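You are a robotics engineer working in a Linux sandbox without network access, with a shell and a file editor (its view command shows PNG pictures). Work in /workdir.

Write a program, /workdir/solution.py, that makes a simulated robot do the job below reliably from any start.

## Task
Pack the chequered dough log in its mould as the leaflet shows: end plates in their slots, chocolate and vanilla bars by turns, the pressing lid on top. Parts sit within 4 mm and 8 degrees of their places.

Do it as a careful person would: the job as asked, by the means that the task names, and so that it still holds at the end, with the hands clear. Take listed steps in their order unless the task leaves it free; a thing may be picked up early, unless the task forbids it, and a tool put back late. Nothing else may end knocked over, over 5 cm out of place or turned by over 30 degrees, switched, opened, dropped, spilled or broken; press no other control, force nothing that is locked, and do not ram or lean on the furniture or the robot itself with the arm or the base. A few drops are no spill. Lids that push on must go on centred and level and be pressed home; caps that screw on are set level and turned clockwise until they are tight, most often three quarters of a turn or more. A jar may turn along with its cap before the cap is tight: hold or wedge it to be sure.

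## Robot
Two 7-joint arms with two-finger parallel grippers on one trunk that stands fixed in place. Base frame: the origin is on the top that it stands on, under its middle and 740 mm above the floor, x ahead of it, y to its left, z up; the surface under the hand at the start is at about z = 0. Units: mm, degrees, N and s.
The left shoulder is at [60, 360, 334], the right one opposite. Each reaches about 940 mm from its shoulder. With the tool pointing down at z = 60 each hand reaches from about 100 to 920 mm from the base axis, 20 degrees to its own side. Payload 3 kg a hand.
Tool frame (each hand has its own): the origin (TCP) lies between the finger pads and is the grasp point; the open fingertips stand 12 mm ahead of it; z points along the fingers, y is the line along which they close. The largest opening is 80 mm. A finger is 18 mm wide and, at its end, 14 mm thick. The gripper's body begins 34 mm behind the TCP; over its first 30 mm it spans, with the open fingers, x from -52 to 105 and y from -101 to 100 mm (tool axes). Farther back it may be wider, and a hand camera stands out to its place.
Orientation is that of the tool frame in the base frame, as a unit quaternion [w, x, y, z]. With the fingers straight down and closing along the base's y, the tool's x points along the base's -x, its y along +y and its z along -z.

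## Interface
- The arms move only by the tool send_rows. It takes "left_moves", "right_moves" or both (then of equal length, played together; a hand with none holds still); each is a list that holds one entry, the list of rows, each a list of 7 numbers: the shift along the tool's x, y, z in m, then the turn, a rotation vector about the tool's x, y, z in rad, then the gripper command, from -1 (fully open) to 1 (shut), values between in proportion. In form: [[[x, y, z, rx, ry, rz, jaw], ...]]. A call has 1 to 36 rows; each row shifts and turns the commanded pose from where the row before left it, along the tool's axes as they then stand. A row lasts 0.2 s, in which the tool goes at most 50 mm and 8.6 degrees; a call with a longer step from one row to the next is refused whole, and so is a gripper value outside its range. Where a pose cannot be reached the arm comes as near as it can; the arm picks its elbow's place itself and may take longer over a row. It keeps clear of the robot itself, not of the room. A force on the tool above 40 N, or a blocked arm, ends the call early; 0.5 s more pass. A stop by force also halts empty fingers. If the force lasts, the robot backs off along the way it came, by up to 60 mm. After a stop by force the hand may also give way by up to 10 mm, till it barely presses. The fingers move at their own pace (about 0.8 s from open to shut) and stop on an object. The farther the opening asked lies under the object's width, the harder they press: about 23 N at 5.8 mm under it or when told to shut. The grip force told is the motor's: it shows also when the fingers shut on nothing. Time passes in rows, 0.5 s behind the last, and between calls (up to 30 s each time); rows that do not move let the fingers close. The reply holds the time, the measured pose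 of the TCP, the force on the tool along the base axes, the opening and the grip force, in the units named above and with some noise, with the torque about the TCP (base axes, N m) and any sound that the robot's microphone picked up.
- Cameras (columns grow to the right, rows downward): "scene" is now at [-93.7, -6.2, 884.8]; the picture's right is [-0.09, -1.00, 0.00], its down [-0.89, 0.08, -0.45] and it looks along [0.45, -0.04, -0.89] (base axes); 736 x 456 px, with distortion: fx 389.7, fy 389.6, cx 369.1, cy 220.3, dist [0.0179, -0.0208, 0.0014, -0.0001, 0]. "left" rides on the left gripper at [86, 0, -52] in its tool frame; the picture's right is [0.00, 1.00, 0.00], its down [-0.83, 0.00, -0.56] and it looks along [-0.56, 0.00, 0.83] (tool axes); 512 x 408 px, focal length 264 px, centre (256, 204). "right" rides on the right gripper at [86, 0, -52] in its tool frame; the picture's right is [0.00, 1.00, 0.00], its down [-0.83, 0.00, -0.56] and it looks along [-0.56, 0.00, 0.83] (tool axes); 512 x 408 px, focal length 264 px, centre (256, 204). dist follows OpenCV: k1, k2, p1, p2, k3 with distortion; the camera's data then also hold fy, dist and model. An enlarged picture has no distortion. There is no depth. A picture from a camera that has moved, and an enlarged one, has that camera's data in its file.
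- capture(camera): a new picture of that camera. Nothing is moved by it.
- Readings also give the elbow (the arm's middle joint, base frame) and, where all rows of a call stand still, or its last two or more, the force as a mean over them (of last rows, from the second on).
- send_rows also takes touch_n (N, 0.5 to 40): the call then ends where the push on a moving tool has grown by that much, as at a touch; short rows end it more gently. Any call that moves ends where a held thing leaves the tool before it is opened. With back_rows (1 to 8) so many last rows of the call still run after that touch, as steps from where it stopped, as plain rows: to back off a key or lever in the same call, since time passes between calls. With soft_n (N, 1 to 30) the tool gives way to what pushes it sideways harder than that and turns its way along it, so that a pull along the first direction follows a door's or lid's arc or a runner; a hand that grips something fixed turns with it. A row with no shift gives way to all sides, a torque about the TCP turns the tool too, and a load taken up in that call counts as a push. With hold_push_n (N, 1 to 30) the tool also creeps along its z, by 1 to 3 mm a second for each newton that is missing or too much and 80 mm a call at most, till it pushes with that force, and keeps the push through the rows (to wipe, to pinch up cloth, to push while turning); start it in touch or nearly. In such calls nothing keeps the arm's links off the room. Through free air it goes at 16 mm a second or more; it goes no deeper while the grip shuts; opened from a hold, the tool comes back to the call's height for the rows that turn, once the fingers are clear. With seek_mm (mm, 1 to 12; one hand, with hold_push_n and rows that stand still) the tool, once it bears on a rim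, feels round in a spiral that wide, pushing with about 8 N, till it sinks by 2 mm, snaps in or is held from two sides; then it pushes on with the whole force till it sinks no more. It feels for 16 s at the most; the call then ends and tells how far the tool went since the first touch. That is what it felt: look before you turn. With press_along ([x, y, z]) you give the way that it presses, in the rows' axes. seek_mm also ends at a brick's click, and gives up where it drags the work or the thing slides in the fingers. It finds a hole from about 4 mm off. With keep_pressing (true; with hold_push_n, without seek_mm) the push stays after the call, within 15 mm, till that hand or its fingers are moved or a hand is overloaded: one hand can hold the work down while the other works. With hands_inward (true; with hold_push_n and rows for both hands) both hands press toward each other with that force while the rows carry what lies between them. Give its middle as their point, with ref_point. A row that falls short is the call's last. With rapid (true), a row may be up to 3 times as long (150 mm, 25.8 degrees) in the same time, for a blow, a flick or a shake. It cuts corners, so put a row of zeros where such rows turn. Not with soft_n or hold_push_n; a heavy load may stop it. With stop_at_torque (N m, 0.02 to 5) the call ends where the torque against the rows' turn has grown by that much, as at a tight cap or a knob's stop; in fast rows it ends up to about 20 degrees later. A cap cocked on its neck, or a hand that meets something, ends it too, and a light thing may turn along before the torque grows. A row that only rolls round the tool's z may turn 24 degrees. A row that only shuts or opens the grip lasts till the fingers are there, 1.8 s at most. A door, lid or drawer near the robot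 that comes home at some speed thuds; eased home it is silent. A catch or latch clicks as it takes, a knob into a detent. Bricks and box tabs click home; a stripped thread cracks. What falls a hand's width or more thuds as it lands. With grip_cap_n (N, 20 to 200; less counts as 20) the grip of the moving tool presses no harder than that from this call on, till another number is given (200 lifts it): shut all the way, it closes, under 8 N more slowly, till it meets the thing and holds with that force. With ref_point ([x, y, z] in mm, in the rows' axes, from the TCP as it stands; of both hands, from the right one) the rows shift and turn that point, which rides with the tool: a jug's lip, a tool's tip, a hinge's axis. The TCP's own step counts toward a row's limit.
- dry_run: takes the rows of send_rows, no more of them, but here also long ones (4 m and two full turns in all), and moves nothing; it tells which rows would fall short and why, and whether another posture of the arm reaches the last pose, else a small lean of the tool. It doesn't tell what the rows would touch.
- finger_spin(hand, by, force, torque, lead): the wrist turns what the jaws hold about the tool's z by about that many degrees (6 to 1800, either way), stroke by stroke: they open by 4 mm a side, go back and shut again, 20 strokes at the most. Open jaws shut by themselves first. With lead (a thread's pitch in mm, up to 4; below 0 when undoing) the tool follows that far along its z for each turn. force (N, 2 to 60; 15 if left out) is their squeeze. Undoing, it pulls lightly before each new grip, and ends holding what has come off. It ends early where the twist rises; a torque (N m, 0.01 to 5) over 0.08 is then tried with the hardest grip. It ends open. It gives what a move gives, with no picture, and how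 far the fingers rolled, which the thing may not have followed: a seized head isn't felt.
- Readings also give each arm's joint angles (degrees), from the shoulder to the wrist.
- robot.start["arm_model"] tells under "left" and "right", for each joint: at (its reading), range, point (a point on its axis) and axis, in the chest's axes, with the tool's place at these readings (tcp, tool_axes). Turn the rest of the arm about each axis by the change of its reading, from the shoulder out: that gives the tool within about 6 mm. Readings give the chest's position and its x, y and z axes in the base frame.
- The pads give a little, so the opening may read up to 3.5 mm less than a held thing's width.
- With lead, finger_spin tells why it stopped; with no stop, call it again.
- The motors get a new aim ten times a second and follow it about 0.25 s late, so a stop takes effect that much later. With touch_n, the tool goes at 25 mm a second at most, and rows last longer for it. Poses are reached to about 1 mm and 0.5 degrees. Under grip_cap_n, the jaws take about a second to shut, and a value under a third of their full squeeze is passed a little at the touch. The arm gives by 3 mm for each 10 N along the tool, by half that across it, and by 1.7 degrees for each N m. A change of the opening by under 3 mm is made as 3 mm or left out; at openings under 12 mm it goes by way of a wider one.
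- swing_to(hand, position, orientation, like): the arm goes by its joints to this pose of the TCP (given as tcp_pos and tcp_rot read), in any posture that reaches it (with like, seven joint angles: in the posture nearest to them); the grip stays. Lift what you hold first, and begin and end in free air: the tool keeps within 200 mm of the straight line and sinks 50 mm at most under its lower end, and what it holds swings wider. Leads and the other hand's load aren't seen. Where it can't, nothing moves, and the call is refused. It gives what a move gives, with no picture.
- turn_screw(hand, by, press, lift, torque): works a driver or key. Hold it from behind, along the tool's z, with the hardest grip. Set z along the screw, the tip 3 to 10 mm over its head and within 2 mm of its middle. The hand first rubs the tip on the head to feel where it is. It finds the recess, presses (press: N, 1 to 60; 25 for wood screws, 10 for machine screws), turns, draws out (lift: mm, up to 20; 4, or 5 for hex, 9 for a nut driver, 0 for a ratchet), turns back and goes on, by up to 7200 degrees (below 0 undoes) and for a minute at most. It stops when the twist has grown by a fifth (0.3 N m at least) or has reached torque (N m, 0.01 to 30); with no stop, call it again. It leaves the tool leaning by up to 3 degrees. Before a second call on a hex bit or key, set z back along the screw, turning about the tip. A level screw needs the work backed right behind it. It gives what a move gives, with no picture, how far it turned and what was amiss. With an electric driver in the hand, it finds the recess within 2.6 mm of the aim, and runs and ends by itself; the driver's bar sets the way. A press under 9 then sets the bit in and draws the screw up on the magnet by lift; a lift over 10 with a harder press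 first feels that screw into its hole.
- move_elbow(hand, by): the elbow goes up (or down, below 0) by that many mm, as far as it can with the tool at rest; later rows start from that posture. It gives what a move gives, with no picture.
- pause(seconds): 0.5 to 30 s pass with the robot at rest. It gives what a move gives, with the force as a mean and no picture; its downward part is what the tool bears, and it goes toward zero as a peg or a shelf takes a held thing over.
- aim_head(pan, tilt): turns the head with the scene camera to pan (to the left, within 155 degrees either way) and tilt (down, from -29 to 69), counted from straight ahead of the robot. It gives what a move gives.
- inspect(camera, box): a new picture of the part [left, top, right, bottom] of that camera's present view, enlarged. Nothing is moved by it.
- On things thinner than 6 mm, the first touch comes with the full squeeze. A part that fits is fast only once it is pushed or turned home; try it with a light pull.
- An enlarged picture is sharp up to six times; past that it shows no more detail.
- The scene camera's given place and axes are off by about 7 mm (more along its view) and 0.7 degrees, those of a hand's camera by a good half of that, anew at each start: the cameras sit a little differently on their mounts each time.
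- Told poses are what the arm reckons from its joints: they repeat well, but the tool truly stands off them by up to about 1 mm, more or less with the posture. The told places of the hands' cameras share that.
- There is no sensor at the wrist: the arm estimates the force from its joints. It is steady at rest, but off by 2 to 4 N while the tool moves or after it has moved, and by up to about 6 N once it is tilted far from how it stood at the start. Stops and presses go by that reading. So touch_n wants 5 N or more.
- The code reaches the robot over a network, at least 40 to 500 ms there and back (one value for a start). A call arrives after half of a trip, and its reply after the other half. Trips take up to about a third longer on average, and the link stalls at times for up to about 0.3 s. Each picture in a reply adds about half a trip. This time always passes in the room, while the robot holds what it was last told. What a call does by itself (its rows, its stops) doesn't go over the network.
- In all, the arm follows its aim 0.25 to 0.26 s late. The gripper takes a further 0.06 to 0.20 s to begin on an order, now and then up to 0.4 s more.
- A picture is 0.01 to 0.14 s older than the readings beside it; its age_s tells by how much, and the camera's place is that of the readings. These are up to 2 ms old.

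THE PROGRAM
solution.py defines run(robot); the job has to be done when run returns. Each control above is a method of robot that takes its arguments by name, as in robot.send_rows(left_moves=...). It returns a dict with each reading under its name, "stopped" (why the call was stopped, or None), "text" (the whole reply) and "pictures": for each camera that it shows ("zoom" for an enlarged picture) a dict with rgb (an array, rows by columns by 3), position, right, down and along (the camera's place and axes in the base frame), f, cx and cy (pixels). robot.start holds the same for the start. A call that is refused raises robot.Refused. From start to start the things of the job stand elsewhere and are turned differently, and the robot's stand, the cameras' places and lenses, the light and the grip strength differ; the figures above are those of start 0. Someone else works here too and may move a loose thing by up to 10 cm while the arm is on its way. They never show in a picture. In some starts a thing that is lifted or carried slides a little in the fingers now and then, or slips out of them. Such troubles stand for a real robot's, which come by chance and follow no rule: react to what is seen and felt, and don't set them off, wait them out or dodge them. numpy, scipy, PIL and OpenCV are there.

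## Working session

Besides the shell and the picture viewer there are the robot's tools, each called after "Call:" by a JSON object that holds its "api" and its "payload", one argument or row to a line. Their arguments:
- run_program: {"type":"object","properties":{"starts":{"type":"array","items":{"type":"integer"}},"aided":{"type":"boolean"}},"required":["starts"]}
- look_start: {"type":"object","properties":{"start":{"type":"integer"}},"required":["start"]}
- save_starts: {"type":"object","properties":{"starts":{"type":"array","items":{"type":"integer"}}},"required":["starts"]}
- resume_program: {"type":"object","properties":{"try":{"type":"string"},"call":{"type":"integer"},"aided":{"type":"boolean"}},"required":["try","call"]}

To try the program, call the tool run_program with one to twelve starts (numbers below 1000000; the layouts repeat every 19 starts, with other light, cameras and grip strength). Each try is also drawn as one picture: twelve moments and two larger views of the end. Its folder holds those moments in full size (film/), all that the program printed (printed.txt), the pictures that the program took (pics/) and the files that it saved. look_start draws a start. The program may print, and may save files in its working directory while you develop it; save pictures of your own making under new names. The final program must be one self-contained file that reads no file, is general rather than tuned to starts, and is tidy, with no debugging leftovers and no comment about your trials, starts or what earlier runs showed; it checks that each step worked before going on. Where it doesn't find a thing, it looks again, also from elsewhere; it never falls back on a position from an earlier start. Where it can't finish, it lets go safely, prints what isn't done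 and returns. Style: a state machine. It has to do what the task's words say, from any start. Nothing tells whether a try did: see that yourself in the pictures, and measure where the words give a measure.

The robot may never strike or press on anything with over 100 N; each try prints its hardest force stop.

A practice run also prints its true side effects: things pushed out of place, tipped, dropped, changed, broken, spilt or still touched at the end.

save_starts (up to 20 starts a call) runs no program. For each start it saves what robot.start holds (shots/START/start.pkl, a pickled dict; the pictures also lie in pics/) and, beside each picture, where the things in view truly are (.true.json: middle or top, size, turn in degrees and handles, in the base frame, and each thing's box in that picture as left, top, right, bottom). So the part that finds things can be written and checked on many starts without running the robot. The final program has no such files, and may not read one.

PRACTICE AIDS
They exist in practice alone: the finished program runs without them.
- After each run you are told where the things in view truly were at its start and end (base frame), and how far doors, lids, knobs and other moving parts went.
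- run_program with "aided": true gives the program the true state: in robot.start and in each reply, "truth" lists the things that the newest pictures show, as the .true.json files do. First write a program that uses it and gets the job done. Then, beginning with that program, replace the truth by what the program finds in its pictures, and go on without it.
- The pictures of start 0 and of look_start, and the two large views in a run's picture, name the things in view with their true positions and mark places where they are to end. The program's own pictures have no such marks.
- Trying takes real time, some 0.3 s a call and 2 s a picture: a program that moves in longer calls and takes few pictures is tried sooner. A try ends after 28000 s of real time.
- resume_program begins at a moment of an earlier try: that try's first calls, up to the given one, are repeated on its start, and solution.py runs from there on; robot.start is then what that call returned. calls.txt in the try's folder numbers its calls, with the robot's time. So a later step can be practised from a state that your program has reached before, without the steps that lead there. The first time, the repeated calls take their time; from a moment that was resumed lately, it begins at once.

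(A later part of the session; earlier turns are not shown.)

```bash
cd /workdir; sed -n 105,163p src/b_shapes.py; sed -n 1,105p src/c_vision.py
```

```text
    solids, bulk = [block(*base)], [base]
    for a, b in itertools.product(SIGNS, repeat=2):
        for ends, face in (((GAP, SLOT - 3), WALL), ((SLOT - 3, SLOT + 3), WALL + 5), ((SLOT + 3, 80), WALL)):
            section = (face, FLOOR + 0.2), (face, RIM - 3), (face + 2, RIM), (44, RIM), (44, FLOOR + 0.2)
            solids.append(np.array([(a * x, b * y, z) for x in ends for y, z in section], float))
        bulk.append((sorted((a * GAP, a * 80)), sorted((b * WALL, b * 44)), (FLOOR, RIM)))
    return Shape('mould', solids, bulk, outline=[block(*span) for span in bulk], creases=True, spacing=4.0)


def board_shape():
    span = (-110, 110), (-130, 130), (0, BOARD_TOP)
    return Shape('board', [block(*span, bevel=2.0)], [span], tint=(-1.5, 0, 1.5), spacing=5.0)


def stand_shape():
    cheeks = [((-40, 40), sides, (0, 14)) for sides in ((-10, -3), (3, 10))]
    return Shape('stand', [block(*span) for span in cheeks], cheeks)


def upper_arm_shape():
    """A parked arm from its shoulder to its elbow."""
    shoulder, elbow = ((-60, 60), (-120, 120), (-60, 60)), ((-290, -160), (-120, 120), (160, 290))
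    return Shape('upper arm', [np.concatenate([block(*span, bevel=35) for span in (shoulder, elbow)])], [shoulder], spacing=50.0)


def leaflet_shape():
    """A leaning sheet, with the middle of its lower edge as origin and its back to y."""
    lean, span = frame(R=turn(X, -27.3)), ((-210, 210), (0, 3), (0, 297))
    sheet = carry(lean, block(*span))
    shape = Shape('leaflet', [sheet], [((-210, 210), (130, 193), (0, 240))], outline=[sheet], creases=True, spacing=6.0)
    shape.bulk += Boxes.spanning(span).at(lean)
    return shape


@functools.cache
def hand_shape(opening):
    """The gripper in its tool frame; of its solids only the fingers show in its camera."""
    fingers = [((-10.5, 10.5), sorted((s * opening / 2, s * (opening / 2 + thickness))), along)
               for s in SIGNS for thickness, along in ((14, (-5, 12)), (26, (-34, -5)))]
    body = [((-20, 20), (-103, 103), (-50, -34)), ((-25, 25), (-104, 104), (-105, -50)), ((-32, 32), (-70, 70), (-105, -50)),
            ((-52, -30), (-16, 16), (-80, -44)), ((-45, 45), (-45, 45), (-200, -105))]
    camera = [((30, 85), (-24, 24), (-95, -59)), ((85, 105), (-24, 24), (-95, -47))]
    return Shape('hand', [block(*span) for span in fingers], fingers + body + camera)


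def stands_of(part):
    """An end plate that is upright on the bench has a stand; other parts have none."""
    return [Thing(STAND, raised(levelled(part.pose), -PLATE.height))] if part.shape is PLATE and not part.tumbled else []


def bulk_of(things):
    return sum((thing.bulk for thing in things), Boxes())


CHOCOLATE, VANILLA = bar_shape('chocolate bar', (1.2, -1.5, 0)), bar_shape('vanilla bar', (-0.6, 1.8, -0.7))
PLATE, LID, MOULD, LEAFLET = plate_shape(), lid_shape(), mould_shape(), leaflet_shape()
BOARD, STAND, UPPER_ARM = board_shape(), stand_shape(), upper_arm_shape()
FIXTURES = MOULD, LEAFLET, BOARD
SQUEEZED = {bar: bar_shape(bar.name, bar.tint, 17.25) for bar in (CHOCOLATE, VANILLA)}     # dough gives between the fingers


# ---------------------------------------------------------------- seeing

class Camera:
    """One of the robot's cameras, with the correction that takes its told pose to its true one."""

    def __init__(self, robot, name):
        self.robot, self.name, self.fix, self.corrected = robot, name, np.eye(4), False
        picture = robot.start['pictures'][name]
        self.size = np.array(picture['rgb'].shape[1::-1])
        self.f, self.centre = picture['f'], np.array([picture['cx'], picture['cy']])

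    @staticmethod
    def pose_in(picture):
        axes = np.stack([picture['right'], picture['down'], picture['along']], 1)
        return frame(picture['position'], Rotation.from_matrix(axes).as_matrix())

    def look(self, pose, points, tiles=1):
        """An enlarged view of the points from where the camera stands, pieced from tiles x tiles pictures."""
        local = carry(inverse(pose), points)
        pixels = self.centre + self.f * local[:, :2] / np.maximum(local[:, 2:], 1)
        low, high = np.clip([pixels.min(0), pixels.max(0)], 0, self.size)
        span = self.size * np.clip(((high - low) / self.size).max(), 0.2, 1)
        low = np.clip((low + high - span) / 2, 0, self.size - span)
        tile = span / tiles * (1.04 if tiles > 1 else 1)
        corners = [low + (span - tile) * k / max(tiles - 1, 1) for k in np.ndindex(tiles, tiles)]
        return View(self, [self.robot.inspect(camera=self.name, box=[*map(float, c), *map(float, c + tile)])['pictures']['zoom']
                           for c in corners])


class View:
    """Enlarged pictures from one standpoint, joined into one."""

    def __init__(self, camera, pictures):
        self.camera, self.told, self.f = camera, Camera.pose_in(pictures[0]), pictures[0]['f']
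        scales = [self.f / p['f'] for p in pictures]
        firsts = np.array([[-p['cx'] * s, -p['cy'] * s] for p, s in zip(pictures, scales)])
        lasts = firsts + [np.array(p['rgb'].shape[1::-1]) * s for p, s in zip(pictures, scales)]
        self.centre, self.size = -firsts.min(0), (lasts.max(0) - firsts.min(0)).round().astype(int)
        rgb = np.zeros((*self.size[::-1], 3), np.float32)
        for p, s, first in zip(pictures, scales, firsts):
            place = np.hstack([np.eye(2) * s, (first + self.centre + (s - 1) / 2)[:, None]])
            tile = cv2.warpAffine(np.float32(p['rgb']) + 1, place, tuple(self.size.tolist()), borderValue=(-1e6,) * 3)
            shared = (tile[..., 0] > 0) & (rgb[..., 0] > 0)
            gain = np.median(rgb[shared] / tile[shared], axis=0) if shared.any() else 1
            rgb = np.where(tile > 0, tile * gain, rgb)
        self.rgb = cv2.GaussianBlur(rgb, (0, 0), 0.7) + 8

    @property
    def pose(self):
        return self.told @ self.camera.fix

    def pixels(self, local):
        """Where points given in the camera's frame lie in the picture, and whether they are in it."""
        at = self.centre - 0.5 + self.f * local[..., :2] / np.maximum(local[..., 2:], 1)
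        return at, ((at > 2) & (at < self.size - 3)).all(-1) & (local[..., 2] > 1)

    def shows(self, points):
        return self.pixels(carry(inverse(self.pose), points))[1]

    def glow(self, shape, points, others, blur):
        """How strongly a shape's colour shows about each point, with some other things left out of the picture."""
        image, local = np.log(self.rgb) @ np.float32(shape.tint), carry(inverse(self.pose), points)
        image = np.maximum(image - np.median(image), 0) ** 2
        for other in others:
            at = self.pixels(carry(inverse(self.pose) @ other.pose, other.shape.edges.point))[0]
            outline = cv2.convexHull(at.clip(-1e4, 1e4).astype(np.int32))
            cv2.polylines(cv2.fillConvexPoly(image, outline, 0), [outline], True, 0, 12)
        at, seen = self.pixels(local)
        at = (at * seen[:, None]).astype(int)
        return np.sqrt(cv2.GaussianBlur(image, (0, 0), blur * self.f / np.median(local[:, 2].clip(100)))[at[:, 1], at[:, 0]]) * seen

    def likeness(self, shape, poses, margin):
        """For each pose, how well the picture stands out inside the shape's outline: 1 at best."""
        poses = (inverse(self.pose) @ poses).astype(np.float32)
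        image = cv2.GaussianBlur(np.log(self.rgb), (0, 0), margin / 2.5 * self.f / np.median(poses[:, 2, 3].clip(100)))
        image = image if shape.tint is None else (image @ np.float32(shape.tint))[..., None]
        ground = np.percentile(image[::8, ::8][self.rgb[::8, ::8, 1] > 9], 0 if shape in FIXTURES else 35)
        e, scores = shape.outline, []
        for part in np.array_split(poses, len(poses) // 2000 + 1):
            R, t = part[:, :3, :3].swapaxes(1, 2), part[:, :3, 3]
            a, b = e.facing(-apply(R, t))
            rim = a * b < 0
            out = unit(e.first * np.abs(b)[..., None] + e.second * np.abs(a)[..., None])
            at, seen = self.pixels(np.stack([e.point - margin * out, e.point + margin * out]) @ R + t[:, None])
            at, seen = np.rint(at * seen[..., None]).astype(int), seen.all(0) & rim
            inner, outer = image[at[..., 1], at[..., 0]]
            step = np.linalg.norm(inner - outer, axis=-1) / 2 if shape.tint is None else (inner - np.maximum(outer, ground))[..., 0]
            scores.append(np.sum(np.tanh(step / 0.25) * seen, 1) / np.maximum(seen.sum(1), 0.8 * rim.sum(1) + 1e-6))
        return np.concatenate(scores)

    def match(self, thing, others, reach):
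        """Seeks the thing's visible edges within reach of where its pose puts them.

        Gives the edge points, the direction across each, how far off the edge shows, its contrast and a pixel's size there.
        """
        e, T, eye = thing.shape.edges, thing.pose, self.pose[:3, 3]
        a, b = e.facing(carry(inverse(T), eye))
        rim = a * b < 0
        use = rim | ((a > 0) & (b > 0) & (dot(e.first, e.second) < 0.85) & thing.shape.creases)
        points, along, outward = carry(T, e.point[use]), e.along[use] @ T[:3, :3].T, (e.first + e.second)[use] @ T[:3, :3].T
        across = np.cross(along, unit(points - eye))
        ok = self.shows(points) & (np.linalg.norm(across, axis=1) > 0.25)
        across = unit(across * np.sign(dot(across, outward) + 1e-9)[:, None])
```

```bash
cd /workdir; cat src/d_bench.py src/e_arm.py
```

```text
# ---------------------------------------------------------------- the bench

class Setback(Exception):
    """A step didn't work out."""


class Place:
    """Where a part belongs and, once it is packed, where it was seen to sit; both in the mould's frame."""

    def __init__(self, name, shape, pose):
        self.name, self.shape, self.pose, self.sits = name, shape, pose, None


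def leaflet_order():
    """The places in the leaflet's order: end plates, three layers of three bars by turns, the lid."""
    plates = [Place(f'end plate {k + 1}', PLATE, flat(side * SLOT, 0, FLOOR + PLATE_HEIGHT / 2, 90)) for k, side in enumerate((1, -1))]
    bars = [Place(f'bar {k % 3 + 1} of layer {k // 3 + 1}', (CHOCOLATE, VANILLA)[k % 2],
                  flat(0, (k % 3 - 1) * LANE, FLOOR + (k // 3 + 0.5) * BAR_SIDE)) for k in range(9)]
    return plates + bars + [Place('pressing lid', LID, flat(0, 0, FLOOR + 3 * BAR_SIDE + LID_HEIGHT / 2))]


def around(point, reach):
    """The area within reach of a point, as low and high x and y."""
    return np.asarray(point)[:2] + np.outer(SIGNS, np.broadcast_to(reach, 2))


class Bench:
    """What is known to stand on the table."""

    AREA = np.array([[120, -680], [650, 680]])
    BEYOND = Boxes.spanning(*[((-300, 400), sorted((side * near, side * 1200)), (0, top))     # other people's things, from the mould
                              for side in SIGNS for near, top in ((540, 70), (650, 280))])

    def __init__(self):
        self.mould, self.fixtures, self.loose, self.places = None, [], [], leaflet_order()
        self.tried = collections.Counter()     # how often each place, and each manner of getting at a part, was tried

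    def open_places(self):
        return [place for place in self.places if place.sits is None]

    def things(self, but=None):
        packed = [Thing(place.shape, self.mould.pose @ place.sits) for place in self.places if place.sits is not None]
        return [thing for thing in [self.mould, *self.fixtures, *self.loose, *packed] if thing not in (but, None)]

    def all_of(self, shape):
        return [thing for thing in self.fixtures + self.loose if thing.shape is shape]

    def bulk(self, but=None):
        beyond = self.BEYOND.at(frame(self.mould.pose[:3, 3])) if self.mould else Boxes()
        return bulk_of(self.things(but)) + TABLE + beyond

    def missing(self, shape):
        wanted = {LEAFLET: 1, BOARD: 2}.get(shape) or sum(place.shape is shape for place in self.open_places())
        return wanted - len(self.all_of(shape))

    def shortfall(self):
        return len(self.open_places()) - len(self.loose)

    def in_mould(self, part):
        return part.bulk.gap(Boxes.spanning(((-SLOT, SLOT), (-WALL, WALL), (FLOOR, 200))).at(self.mould.pose)) < 0

    def take(self, part):
        """Notes that a part is gone from where it lay; an end plate leaves its stand behind."""
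        self.loose.remove(part)
        self.fixtures += [] if self.in_mould(part) else stands_of(part)

    def take_stock(self, view, cover, area=AREA):
        """Brings the things that a view shows up to date, and seeks the missing ones in it."""
        for board in self.all_of(BOARD):
            known = board.pose
            if fit(board, [view], self.things(board) + cover, (3, 3, 0.01, 0.01, 0.01, 0.5), (7, 4, 2.5, 1.5)) < 0.5:
                board.pose = known
        self.fixtures += seek(BOARD, view, around(self.mould.pose[:3, 3], (120, 400)), self.things() + cover, self.missing(BOARD))
        for part in list(self.loose):
            self.review(part, view, self.things(part) + cover)
        for shape in [PLATE] * (not self.tried) + [VANILLA, CHOCOLATE, LID]:     # a plate that turns up later may stand on any edge
            self.loose += seek(shape, view, area, self.things() + cover, self.missing(shape))

    def patch_of(self, shape, view, cover, searched):
        """The spot where most of a shape's colour shows that no known thing accounts for, away from spots already searched."""
        spots = grid(self.AREA, 6, [25])
        spots = spots[np.abs(spots[:, 1] - self.mould.pose[1, 3]) < 520]
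        for spot in searched:
            spots = spots[np.linalg.norm(spots - spot, axis=1) > 60]
        return spots[view.glow(shape, spots, [thing for thing in self.things() + cover if thing.shape not in (MOULD, BOARD)], 4).argmax()]

    def review(self, part, view, others):
        """Keeps the best pose known of a loose part, or forgets a part that is plainly gone."""
        distance, seen = apart(view.pose, part.pose)[0], Thing(part.shape, part.pose, part.tumbled)
        if not view.shows(part.bulk.corners).all() or not stands_free(part, view, others, 100):
            return
        if distance > 0.7 * part.seen_from and support(part, [view], others) > SURE:
            return
        if sighting(seen, view, others) > 0:
            if distance < 1.5 * part.seen_from or max(apart(seen.pose, part.pose)) > 12:
                part.pose, part.seen_from = seen.pose, distance
        elif view.likeness(part.shape, part.pose[None], 5)[0] < 0.6:
            self.take(part)

    def review_mould(self, views):
        """Finds the part that is next in turn, if it sits in its place or lies elsewhere in the mould or on it."""
        place, area = self.open_places()[0], around(self.mould.pose[:3, 3], 100)
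        self.loose = [part for part in self.loose if not self.in_mould(part)]
        best, others = Thing(place.shape, self.aim(place)), self.things()
        share = best_fit(best, views, others, [(best.pose @ frame((x, 0, 0)), (2, 2, 0.5, 0.5, 0.5, 2)) for x in (0, -3, 3)])
        levels = FLOOR + BAR_SIDE * np.arange(5) if place.shape is not PLATE else ()
        for view, level in itertools.product(views, levels):
            for stray in seek(place.shape, view, area, others, int(share < 0.75), level):
                again = best_fit(stray, views, others, [(stray.pose, FREE)])
                if again > share + 0.1:
                    best, share = stray, again
        self.loose += [best] * int(share > SURE)

    def ledge(self, place):
        """Where a plate can be laid across the posts beside its empty slot, to be taken anew."""
        return self.mould.pose @ frame((0.8 * place.pose[0, 3], 0, RIM + 2.5), turn(X, 90.0))

    def aim(self, place):
        """The pose to give a part at its place: a bar shares what its neighbour has left of the layer's width."""
        pose, k = place.pose.copy(), self.places.index(place)
        if place.shape in (CHOCOLATE, VANILLA) and pose[1, 3] > -1:
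            edge = Thing(place.shape, self.places[k - 1].sits).bulk.corners[:, 1].max()
            pose[1, 3] = edge + BAR_SIDE / 2 + 0.3 if pose[1, 3] < 1 else min((edge + WALL) / 2, WALL - BAR_SIDE / 2)
        return self.mould.pose @ pose

    def fits(self, place, part):
        """Whether a part was seen from near to sit in a place."""
        distance, angle = apart(nearest_twin(self.mould.pose @ place.pose, part.pose), part.pose)
        return distance < 3.2 and angle < 5 and part.seen_from < 350


# ---------------------------------------------------------------- the arms

class Arm:
    """One arm with its gripper and camera."""

    PARK = np.array([0.0, -45, 0, 115, 0, 110, 0])
    CAMERA_PLACE = 86.4, 0, -52.2
    HAND_ENDS = np.array([[0, 104, -40], [0, -104, -40], [0, 104, -95], [0, -104, -95], [105, 0, -60], [0, 0, 0]], float)
    RADII = np.array([60.0] * 4 + [10.0] * 6)     # of the two wrist joints, the forearm, the elbow and the hand's ends

    def __init__(self, robot, name):
        self.robot, self.name, self.opening = robot, name, 80.0
        self.joints = Kinematics(robot.start['arm_model'][name], np.array(robot.start['chest position']))
        self.shoulder = self.joints.point[1]
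        parked = Boxes.spanning(((-65, 65), (-130, 130), (-65, 65)), ((-250, 300), (-110, 110), (230, 700)))
        self.other_arm = parked.at(frame(self.shoulder * (1, -1, 1)))
        self.camera, self.bias = Camera(robot, name), np.zeros(3)
        self.read(robot.start)
        self.mount = frame(self.CAMERA_PLACE, (inverse(self.pose) @ Camera.pose_in(robot.start['pictures'][name]))[:3, :3])

    def read(self, reply, asked=None):
        """Takes in a reply. Rows go on from the commanded pose: the one asked for, if the tool has got there."""
        w, x, y, z = reply[f'{self.name}_tcp_rot']
        self.pose = frame(reply[f'{self.name}_tcp_pos'] + self.bias, Rotation.from_quat([x, y, z, w]).as_matrix())
        self.q, self.width = np.array(reply[f'{self.name}_joint angles']), reply[f'{self.name}_grip_width']
        self.holds = self.width > 1.5 and reply[f'{self.name}_grasp_force'] > 0.3
        reached = asked is not None and not reply['stopped'] and max(apart(asked, self.pose)) < 2
        self.commanded = between(asked, self.pose, 0.3) if reached else self.pose
        return reply['stopped']

    @property
    def hand(self):
        return Thing(hand_shape(round(self.width)), self.pose)

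    def look(self, points, tiles=1):
        """A view from the hand; from then on the tool's place is reckoned as that view's camera tells it."""
        view = self.camera.look(self.pose @ self.mount, points, tiles)
        shift = (view.told @ inverse(self.mount) - self.pose)[:3, 3]
        self.bias, self.pose, self.commanded = self.bias + shift, frame(shift) @ self.pose, frame(shift) @ self.commanded
        return view

    def rows(self, poses):
        steps = [inverse(A) @ B for A, B in zip([self.commanded] + poses, poses)]
        return [[*(S[:3, 3] / 1000).tolist(), *np.radians(turn_vector(S[:3, :3])).tolist(), 1 - self.opening / 40] for S in steps]

    def try_move(self, *way, step=25.0, **options):
        """Moves the tool straight from pose to pose; gives why it was stopped, if it was."""
        poses, stopped = glide([self.commanded, *way], step), None
        while poses and not stopped:
            part, poses = poses[:36], poses[36:]
            stopped = self.read(self.robot.send_rows(**{f'{self.name}_moves': [self.rows(part)]}, **options), part[-1])
        return stopped

    def move(self, *way, step=25.0):
        stopped = self.try_move(*way, step=step)
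        if stopped or max(apart(self.pose, way[-1])) > 4:
            raise Setback(stopped or f'the {self.name} arm fell short')

    def ease(self, pose):
        """Moves the tool gently to a pose; a touch just before it counts as being there."""
        stopped = self.try_move(pose, touch_n=7)
        if max(apart(self.pose, pose)) > 2.5 or (stopped and 'force' not in stopped):
            raise Setback(stopped or f'the {self.name} arm fell short')

    def can_follow(self, way):
        """Whether the robot finds that the tool can go along a way from where it is."""
        rows = self.rows(glide([self.commanded, *way], 150, 45))
        verdict = self.robot.dry_run(**{f'{self.name}_moves': [rows[:36]]})
        return not verdict.get(f'{self.name} hand would fall short')

    def set_jaws(self, opening):
        self.opening = opening
        return self.try_move(self.commanded)

    def ready_jaws(self, opening):
        """Opens the empty jaws from fully shut: they move in whole mm from there, so that a soft grip comes out exact."""
        self.set_jaws(0.0)
        self.set_jaws(opening)

    def room(self, chain, tall):
        """For each chain, how many mm the arm keeps from the robot's own body and from tall things."""
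        points, _, tcp, tool = chain
        limbs = np.stack([points[:, 6], points[:, 5], (points[:, 5] + points[:, 3]) / 2, points[:, 3]], 1)
        balls = np.concatenate([limbs, tcp[:, None] + apply(tool[:, None], self.HAND_ENDS)], 1)
        room = self.other_arm.distance(balls)
        room[:, :4] = np.minimum(room[:, :4], tall.distance(limbs))
        columns = [(self.shoulder * (1, side, height), radius) for side in SIGNS for height, radius in ((1, 85), (0.35, 110))]
        for top, radius in columns + [((0, 0, 900), 35)]:
            room = np.minimum(room, np.linalg.norm(np.maximum(balls - top, (-1e4, -1e4, 0)), axis=-1) - radius)
        return (room - self.RADII).min(1)

    def follow(self, q, way, tall):
        """Takes postures along a way of the tool; gives the margin that each keeps, in degrees, and its last posture."""
        q, margin = q.copy(), np.full(len(q), 30.0)
        for pose in glide(way + way[-1:], 35, 11):
            live = margin > 0
            if not live.any():
                break
            chain = self.joints.forward(q[live])
            step = self.joints.step(chain, pose)
            q[live] += step
            margin[live] = np.min([margin[live], self.joints.slack(q[live]), self.room(chain, tall) / 2, 35 - np.abs(step).max(1)], 0)
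        return margin, q

    def through(self, way_in, way_on, tall):
        """The postures in which the tool can come along one way and go on by another: the first, their margins, the last."""
        q = self.joints.postures(way_in[-1], 6)
        margin, first = self.follow(q, way_in[::-1], tall)
        onward, last = self.follow(q[margin > 3], way_in[-1:] + way_on, tall)
        return first[margin > 3], np.minimum(margin[margin > 3], onward), last

    def swing(self, goal, obstacles):
        """Takes the empty hand to a posture through free air, if need be by way of folded postures."""
        def path(route, step):
            legs = zip([self.q] + route, route)
            return [q for a, b in legs for q in np.linspace(a, b, int(np.ceil(np.abs(b - a).max() / step)) + 1)[1:]]

        def toll(route):
            q = np.array(path(route, 4))
            gap = min(hand_shape(80).bulk.at(*self.joints.poses(q)).gap(obstacles), self.room(self.joints.forward(q), obstacles).min() + 30)
            return len(q) + 20 * max(0, 50 - gap)

        for attempt in range(3):
            if np.abs(goal - self.q).max() < 3:
                return
            here, there = (np.array([q[0], *self.PARK[1:6], q[6]]) for q in (self.q, goal))
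            route = sorted([[goal], [here, goal], [there, goal], [here, there, goal]], key=toll)[attempt]
            with contextlib.suppress(self.robot.Refused):
                for q in path(route, 50 / (1 + attempt)):
                    self.swing_to(q)
                return
        raise Setback(f'the {self.name} arm finds no way')

    def swing_to(self, q):
        pose = self.joints.poses(q)[0]
        x, y, z, w = Rotation.from_matrix(pose[:3, :3]).as_quat().tolist()
        stopped = self.read(self.robot.swing_to(hand=self.name, position=pose[:3, 3].tolist(), orientation=[w, x, y, z], like=q.tolist()))
        if stopped:
            raise Setback(stopped)
```

```bash
cd /workdir; cat src/f_plan.py
```

```text
# ---------------------------------------------------------------- planning

class Hold:
    """A way to hold a kind of part by its two faces.

    height: of the TCP over its middle; thickness: between the fingers; shut: the opening that holds it;
    pitches: by which the tool may lean; offset: of the TCP toward the side that it leans to.
    """

    yaw = 0

    def __init__(self, height, thickness, shut, pitches, offset=0.0):
        self.height, self.thickness, self.shut, self.pitches, self.offset = height, thickness, shut, pitches, offset
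        self.loose = thickness + 10

    def reach(self, pitch):
        return self.offset

    def grip(self, twin, pitch):
        """The tool's pose in the part's frame."""
        upright = TWINS[twin] @ flat(0, 0, self.height + abs(pitch) / 20, self.yaw) @ DOWNWARD
        return upright @ frame((-np.sign(pitch) * self.reach(pitch), 0, 0), turn(Y, pitch))


class EdgeHold(Hold):
    """A way to hold a plate across its width; with no offset, the fingertips reach just to the middle of its thickness."""

    yaw = 90

    def reach(self, pitch):
        return self.offset + np.abs(turn(Y, pitch)[0]) @ (10.5, 0, 12)


BAR_HOLD = Hold(13.5, 18, 17.45, (0, -10, 10, -20, 20, -30, 30))     # any tighter would dent the dough
HOLDS = {CHOCOLATE: [BAR_HOLD], VANILLA: [BAR_HOLD], LID: [Hold(9, 18, 0, (0, -15, 15))],
         PLATE: [Hold(33, 5, 0, (0, -10, 10)), Hold(31, 5, 0, (-30, 30, -45, 45, -60, 60, -75, 75), 18), EdgeHold(32, 65, 0, (-30, 30, -45, 45), -5)]}
PINCHES = [EdgeHold(height, 65, 0, (-90, 90, -75, 75, -105, 105, -60, 60), -0.6) for height in (-4, 12, 28)]     # for a plate on its face
CARRY, CHECK = PLATE_TOP + 20, 200.0     # how high a carried part's underside goes, and the TCP for a look into the mould
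NEAR, FAR = 45.0, 190.0                  # how far behind its grasp the hand looks at a part
LONGEST_DROP = 14.0
AWKWARD = 45.0                           # the cost of a plan from which a nudge first may pay


def backed(tool, by, aside=0.0):
    return tool @ frame((0, aside, -by))


def overlook(spot, tool):
    """The upright pose with the tool's yaw from which its camera looks down on a spot."""
    return flat(*spot[:2, 3], CHECK, angle_about(Z, Y, tool[:3, 1])) @ DOWNWARD @ frame((-30, 0, 0))


def lean_of(tool):
    """By how much a tool points otherwise than straight down."""
    return np.degrees(np.arccos(np.clip(-tool[2, 2], -1, 1)))


def posture_costs(q, margin):
    """What postures cost for being twisted and for the small margin that they keep on a way."""
    return np.where(margin > 3, 2 * np.maximum(15 - margin, 0) + np.abs(q[:, [0, 2, 4]]).sum(1) / 40, np.inf)


class Plan:
    """How an arm takes a part to a seat.

    grip: the tool's pose in the part's frame; play: how much wider than the part the jaws come, and aside: how far off centre;
    sense: which way round the tool turns on the way; posture: the arm's at the first pose; cost: how awkward it all is.
    """

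    def __init__(self, arm, part, hold, grip, play, aside):
        self.arm, self.part, self.hold, self.grip, self.aside = arm, part, hold, grip, aside
        self.opening = hold.thickness + play
        self.seat = self.sense = self.posture = self.cost = self.manner = None

    @property
    def grasp(self):
        return backed(self.part.pose @ self.grip, 0, self.aside)

    @property
    def load(self):
        """The bulk of the hand with the part in it."""
        return hand_shape(self.hold.thickness).bulk + self.part.shape.bulk.at(inverse(self.grip))

    def level(self, tool, height):
        """The tool's pose at the level where its load's underside is at a height."""
        return raised(tool, height - self.load.at(tool).corners[:, 2].min())

    def way_in(self):
        return [backed(self.grasp, FAR, 40), backed(self.grasp, NEAR), self.grasp]

    def way_up(self):
        free = raised(self.grasp, 20)
        return [free, self.level(free, max(CARRY, self.part.bulk.corners[:, 2].min() + 30))]

    def way_over(self, start):
        """From a pose at carrying height to the same height over the seat."""
        end, middle = self.level(self.seat @ self.grip, CARRY), 150 * self.sense
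        yaw = (angle_about(Z, start[:3, 1], end[:3, 1]) - middle + 180) % 360 - 180 + middle
        rest = turn_vector(start[:3, :3].T @ turn(Z, -yaw) @ end[:3, :3])
        way = [frame(start[:3, 3] + s * (end - start)[:3, 3], turn(Z, s * yaw) @ start[:3, :3] @ turn_by(s * rest))
               for s in (0.25, 0.5, 0.75)]
        return [max(pose, self.level(pose, CARRY), key=lambda T: T[2, 3]) for pose in way] + [end]

    def pick_gap(self, obstacles):
        """How clear the open hand stays of other things on its way in and up."""
        return hand_shape(self.opening).bulk.at(*glide(self.way_in() + self.way_up(), 25)).gap(obstacles, 8)

    def drop(self, obstacles):
        """How far over the seat the part has to be let go for the hand to be clear."""
        hand = (hand_shape(self.hold.thickness).bulk + hand_shape(self.hold.loose).bulk).at(self.seat @ self.grip)
        drop = 1.0
        while drop <= LONGEST_DROP and (lack := 1.4 - hand.at(frame((0, 0, drop))).gap(obstacles, 5)) > 0.05:
            drop += max(lack, 0.5)
        return drop

    def way_on(self, start, drop):
        """From carrying height to the seat and up again."""
        way, release = self.way_over(start), raised(self.seat @ self.grip, drop)
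        return way + [release, way[-1], overlook(self.seat, release)]

    def way_ahead(self, obstacles):
        """All that follows the first look at the part."""
        way_up = self.way_up()
        return self.way_in()[1:] + way_up + self.way_on(way_up[-1], self.drop(obstacles))

    def route(self, seat, obstacles):
        """Chooses the seat's twin, sense and posture; gives what they cost in drop and joint margins, infinite if none will do."""
        way_up, tall, best = self.way_up(), obstacles.tall(), (np.inf, None, None, None)
        first, margin, q = self.arm.through(self.way_in(), way_up, tall)
        seats = [twin for twin in seat @ TWINS if lean_of(twin @ self.grip) < 95]
        for self.seat, self.sense in itertools.product(seats, SIGNS) if (margin > 3).any() else ():
            drop = self.drop(obstacles)
            way = way_up[-1:] + self.way_on(way_up[-1], drop)
            if drop > LONGEST_DROP or self.load.at(*glide(way[:5], 40, 15)).gap(obstacles, 8) < 8:
                continue
            least = np.minimum(margin, self.arm.follow(q, way, tall)[0])
            costs = posture_costs(first, least) + drop / 2 + apart(way[0], way[1])[1] / 15
            best = min(best, (costs.min(), self.seat, self.sense, first[costs.argmin()]), key=lambda option: option[0])
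        cost, self.seat, self.sense, self.posture = best
        return cost


def clearest_pick(arm, part, hold, grip, obstacles):
    """Of the ways to come at a part for this grip, the plainest that keeps the hand clear; and its cost."""
    best = np.inf, None
    for play, aside, toll in (10, 0, 0), (5, 0, 6), (14, -4, 8), (14, 4, 8):
        if toll < best[0]:
            plan = Plan(arm, part, hold, grip, play, aside)
            gap = plan.pick_gap(obstacles)
            if gap > 1.5:
                best = min(best, (toll + 3 * (8 - gap), plan), key=lambda option: option[0])
    return best


def manner_of(part, *details):
    """A name for a way of getting at a part where it lies, to count how often that was tried."""
    return *np.round(part.pose[:2, 3] / 40), *details


def best_plan(bench, arms, parts, seat, holds=None):
    """The cheapest plan that takes one of the parts to a seat, or None; what was tried before costs more."""
    def options():
        for arm, part, twin in itertools.product(arms, parts, range(len(TWINS))):
            stretch = abs(np.linalg.norm((part.pose[:3, 3] - arm.shoulder)[:2]) - 430)
            for hold in holds or HOLDS[part.shape]:
                for pitch in hold.pitches:
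                    grip, manner = hold.grip(twin, pitch), manner_of(part, arm, hold, twin, pitch)
                    if (lean := lean_of(part.pose @ grip)) < 70:
                        yield max(min(map(lean_of, seat @ TWINS @ grip)), lean - 20) / 2 + stretch / 40 + 15 * bench.tried[manner], manner, arm, part, hold, grip

    best, least = None, np.inf
    for toll, manner, arm, part, hold, grip in sorted(options(), key=lambda option: option[0]):
        if toll + 12 > least:
            break
        obstacles = bench.bulk(part)
        cost, plan = clearest_pick(arm, part, hold, grip, obstacles)
        if toll + cost + 12 < least:
            plan.cost = toll + cost + plan.route(seat, obstacles)
            if plan.cost < least:
                best, least, plan.manner = plan, plan.cost, manner
    return best


class Push:
    """How an arm shoves a part along one of its own axes, with the fingers shut.

    heading, length: of the shove; yaw, lean: of the tool against it; rise: of the fingertips over the middle of the part's side.
    """

    opening = shut = 0.0

    def __init__(self, part, heading, length, yaw, lean, rise):
        self.part, self.heading, self.length, self.yaw, self.lean, self.rise = part, heading, length, yaw, lean, rise
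        self.arm = self.posture = self.cost = self.manner = None

    def track(self):
        """The part's poses on its way, as seen from above."""
        return [self.part.pose, frame(self.length * levelled(self.part.pose)[:3, :3] @ self.heading) @ self.part.pose]

    def stroke(self, obstacles=None):
        """The tool's poses from the start of the shove to its end, and backed off from there."""
        body, hand, way = self.part.bulk, hand_shape(0).bulk, levelled(self.part.pose)[:3, :3] @ self.heading
        side = carry(body.poses[0], -self.heading * body.halves[0])
        start = flat(*(side - 22 * way), angle_about(Z, X, way)) @ frame(R=turn_by(self.lean) @ turn(Z, self.yaw)) @ backed(DOWNWARD, 12)
        start = raised(start, side[2] + self.rise - hand.at(start).corners[:, 2].min())
        travel = self.length + hand.at(start).gap(body)
        return [frame(way * by) @ start for by in (0, travel, travel - 6)]

    def way_in(self):
        start = self.stroke()[0]
        return [backed(start, FAR), raised(start, 70), start]

    def way_ahead(self, obstacles):
        stroke = self.stroke(obstacles)
        return [self.way_in()[1], *stroke, at_height(stroke[-1], CHECK)]

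    def pick_gap(self, obstacles):
        """How clear the hand stays of other things, and of the part while it comes down."""
        hand, way_in = hand_shape(self.opening).bulk, self.way_in()
        way = way_in[:1] + self.way_ahead(obstacles)
        return min(hand.at(*glide(way, 15)).gap(obstacles, 8), hand.at(*glide(way_in, 15)).gap(self.part.bulk, 8))


class Drag(Push):
    """How an arm draws a bar out of a tight corner by one end, while the other end trails.

    swing: by which the bar first turns about its trailing end; length: by which it then goes along itself, toward heading.
    """

    opening, shut = BAR_HOLD.loose, BAR_HOLD.shut

    def __init__(self, part, heading, length, swing, yaw=0, lean=0):
        super().__init__(part, heading, length, yaw, lean, 35.0)
        self.swing, self.grip = swing, frame(46 * heading) @ BAR_HOLD.grip(yaw // 180, lean)

    def track(self):
        heel = frame(carry(self.part.pose, -BAR_LENGTH / 2 * self.heading))
        poses = [heel @ flat(0, 0, 0, yaw) @ inverse(heel) @ self.part.pose for yaw in np.linspace(0, self.swing, 4)]
        return poses + [frame(self.length * levelled(poses[-1])[:3, :3] @ self.heading) @ poses[-1]]

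    def stroke(self, obstacles):
        """The tool's poses from the grasp to the release, and backed off from there."""
        *poses, end = self.track()
        release = raised(come_to_rest(self.part.shape, at_height(end, 25), obstacles) @ self.grip, 3)
        return [self.way_in()[-1], *[raised(T, self.rise) for T in (*poses @ self.grip, release)], release, backed(release, 25)]

    def way_in(self):
        near = backed(self.part.pose @ self.grip, NEAR)
        return [raised(near, 120), near, self.part.pose @ self.grip]


def best_manner(bench, arms, part, manners):
    """Of the ways to give a part one nudge, each with its toll, the cheapest that an arm can follow; or None."""
    best, least, obstacles = None, np.inf, bench.bulk(part)
    for toll, nudge in manners:
        if toll + 6 < least and (gap := nudge.pick_gap(obstacles)) > 2.5:
            for arm in arms:
                manner = manner_of(part, arm, nudge.yaw, str(nudge.lean))
                first, margin, _ = arm.through(nudge.way_in(), nudge.way_ahead(obstacles)[2:], obstacles.tall())
                costs = posture_costs(first, margin) + toll + 2 * max(5 - gap, 0) + 15 * bench.tried[manner]
                if costs.min(initial=np.inf) < least:
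                    best, least = nudge, costs.min()
                    nudge.arm, nudge.posture, nudge.cost, nudge.manner = arm, first[costs.argmin()], least, manner
    return best


def pushes(part, heading, length):
    half = part.shape.bulk.halves[0, 2]
    leans = [0 * X] + [sign * by * axis for by in (12, 25) for axis in (X, Y) for sign in SIGNS]
    for lean, rise, yaw in itertools.product(leans, (5 - half, half - 4.5), (0, -90, 90)):
        yield np.abs(lean).max() / 2 + (rise + half) / 3, Push(part, heading, length, yaw, lean, rise)


def drags(part, heading, length, swing):
    for lean, yaw in itertools.product(BAR_HOLD.pitches, (0, 180)):
        yield abs(lean) / 4, Drag(part, heading, length, swing, yaw, lean)


def slide(part, track, obstacles, lift):
    """Where a part comes to lie after a track; None if something that it cannot climb by lift is in its way."""
    pose = part.pose
    for ahead in glide(track, 10):
        pose = frame((*(ahead - pose)[:2, 3], 0)) @ frame(pose[:3, 3], turn(Z, yaw_of(ahead) - yaw_of(pose)) @ pose[:3, :3])
        if part.shape.bulk.at(raised(pose, lift)).gap(obstacles) < 0:
            return None
        pose = come_to_rest(part.shape, raised(pose, lift - 3), obstacles)
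    return pose


def nudges(bench, arms, part):
    """For each push and drag that a part has room for: how cramped it would then lie, where, and the ways to go about it."""
    obstacles, hold = bench.bulk(part), HOLDS[part.shape][0]
    kinds = [(pushes, 3, choice) for choice in itertools.product((X, -X, Y, -Y), (40, 70, 100)) if part.shape is not PLATE]
    kinds += [(drags, 13, choice) for choice in itertools.product((X, -X), (0, 50, 100), (0, -30, 30, -55, 55)) if hold is BAR_HOLD]
    for manners, lift, choice in kinds:
        end = slide(part, next(manners(part, *choice))[1].track(), obstacles, lift)
        if end is not None and max(apart(end, part.pose)) > 20:
            gap = max(hand_shape(hold.loose).bulk.at(end @ hold.grip(twin, 0)).gap(obstacles, 8) for twin in (0, 1))
            near = min(np.linalg.norm((end[:3, 3] - arm.shoulder)[:2]) for arm in arms)
            cramped = 3 * (8 - gap) + max(280 - near, 0) / 3 + apart(end, bench.mould.pose)[0] / 30
            yield cramped + tilt_of(end) / 2 + sum(apart(end, part.pose)) / 15, end, part, manners(part, *choice)


def best_nudge(bench, arms, parts, seat, least=np.inf):
    """The nudge after which one of the parts is easiest to take to a seat, or else lies most in the open; or None."""
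    best, weighed = None, 0
    for cramped, end, part, manners in sorted((option for part in parts for option in nudges(bench, arms, part)), key=lambda o: o[0]):
        nudge = best_manner(bench, arms, part, manners) if weighed < 5 else None
        if nudge:
            start, part.pose = part.pose, end
            plan = best_plan(bench, arms, [part], seat)
            part.pose, weighed = start, weighed + 1
            cost = (nudge.cost + cramped) / 3 + (plan.cost if plan else 200)
            if cost < least:
                best, least = nudge, cost
    return best


def lane_push(bench, arms, part, place):
    """The shove that takes a bar which lies in the right layer over to its place, or None."""
    off = carry(inverse(part.pose), bench.aim(place)[:3, 3])
    if part.shape in (PLATE, LID) or abs(off[2]) > 4 or abs(off[1]) < 2.5:
        return None
    return best_manner(bench, arms, part, pushes(part, np.sign(off[1]) * Y, abs(off[1]) - 0.5))
```

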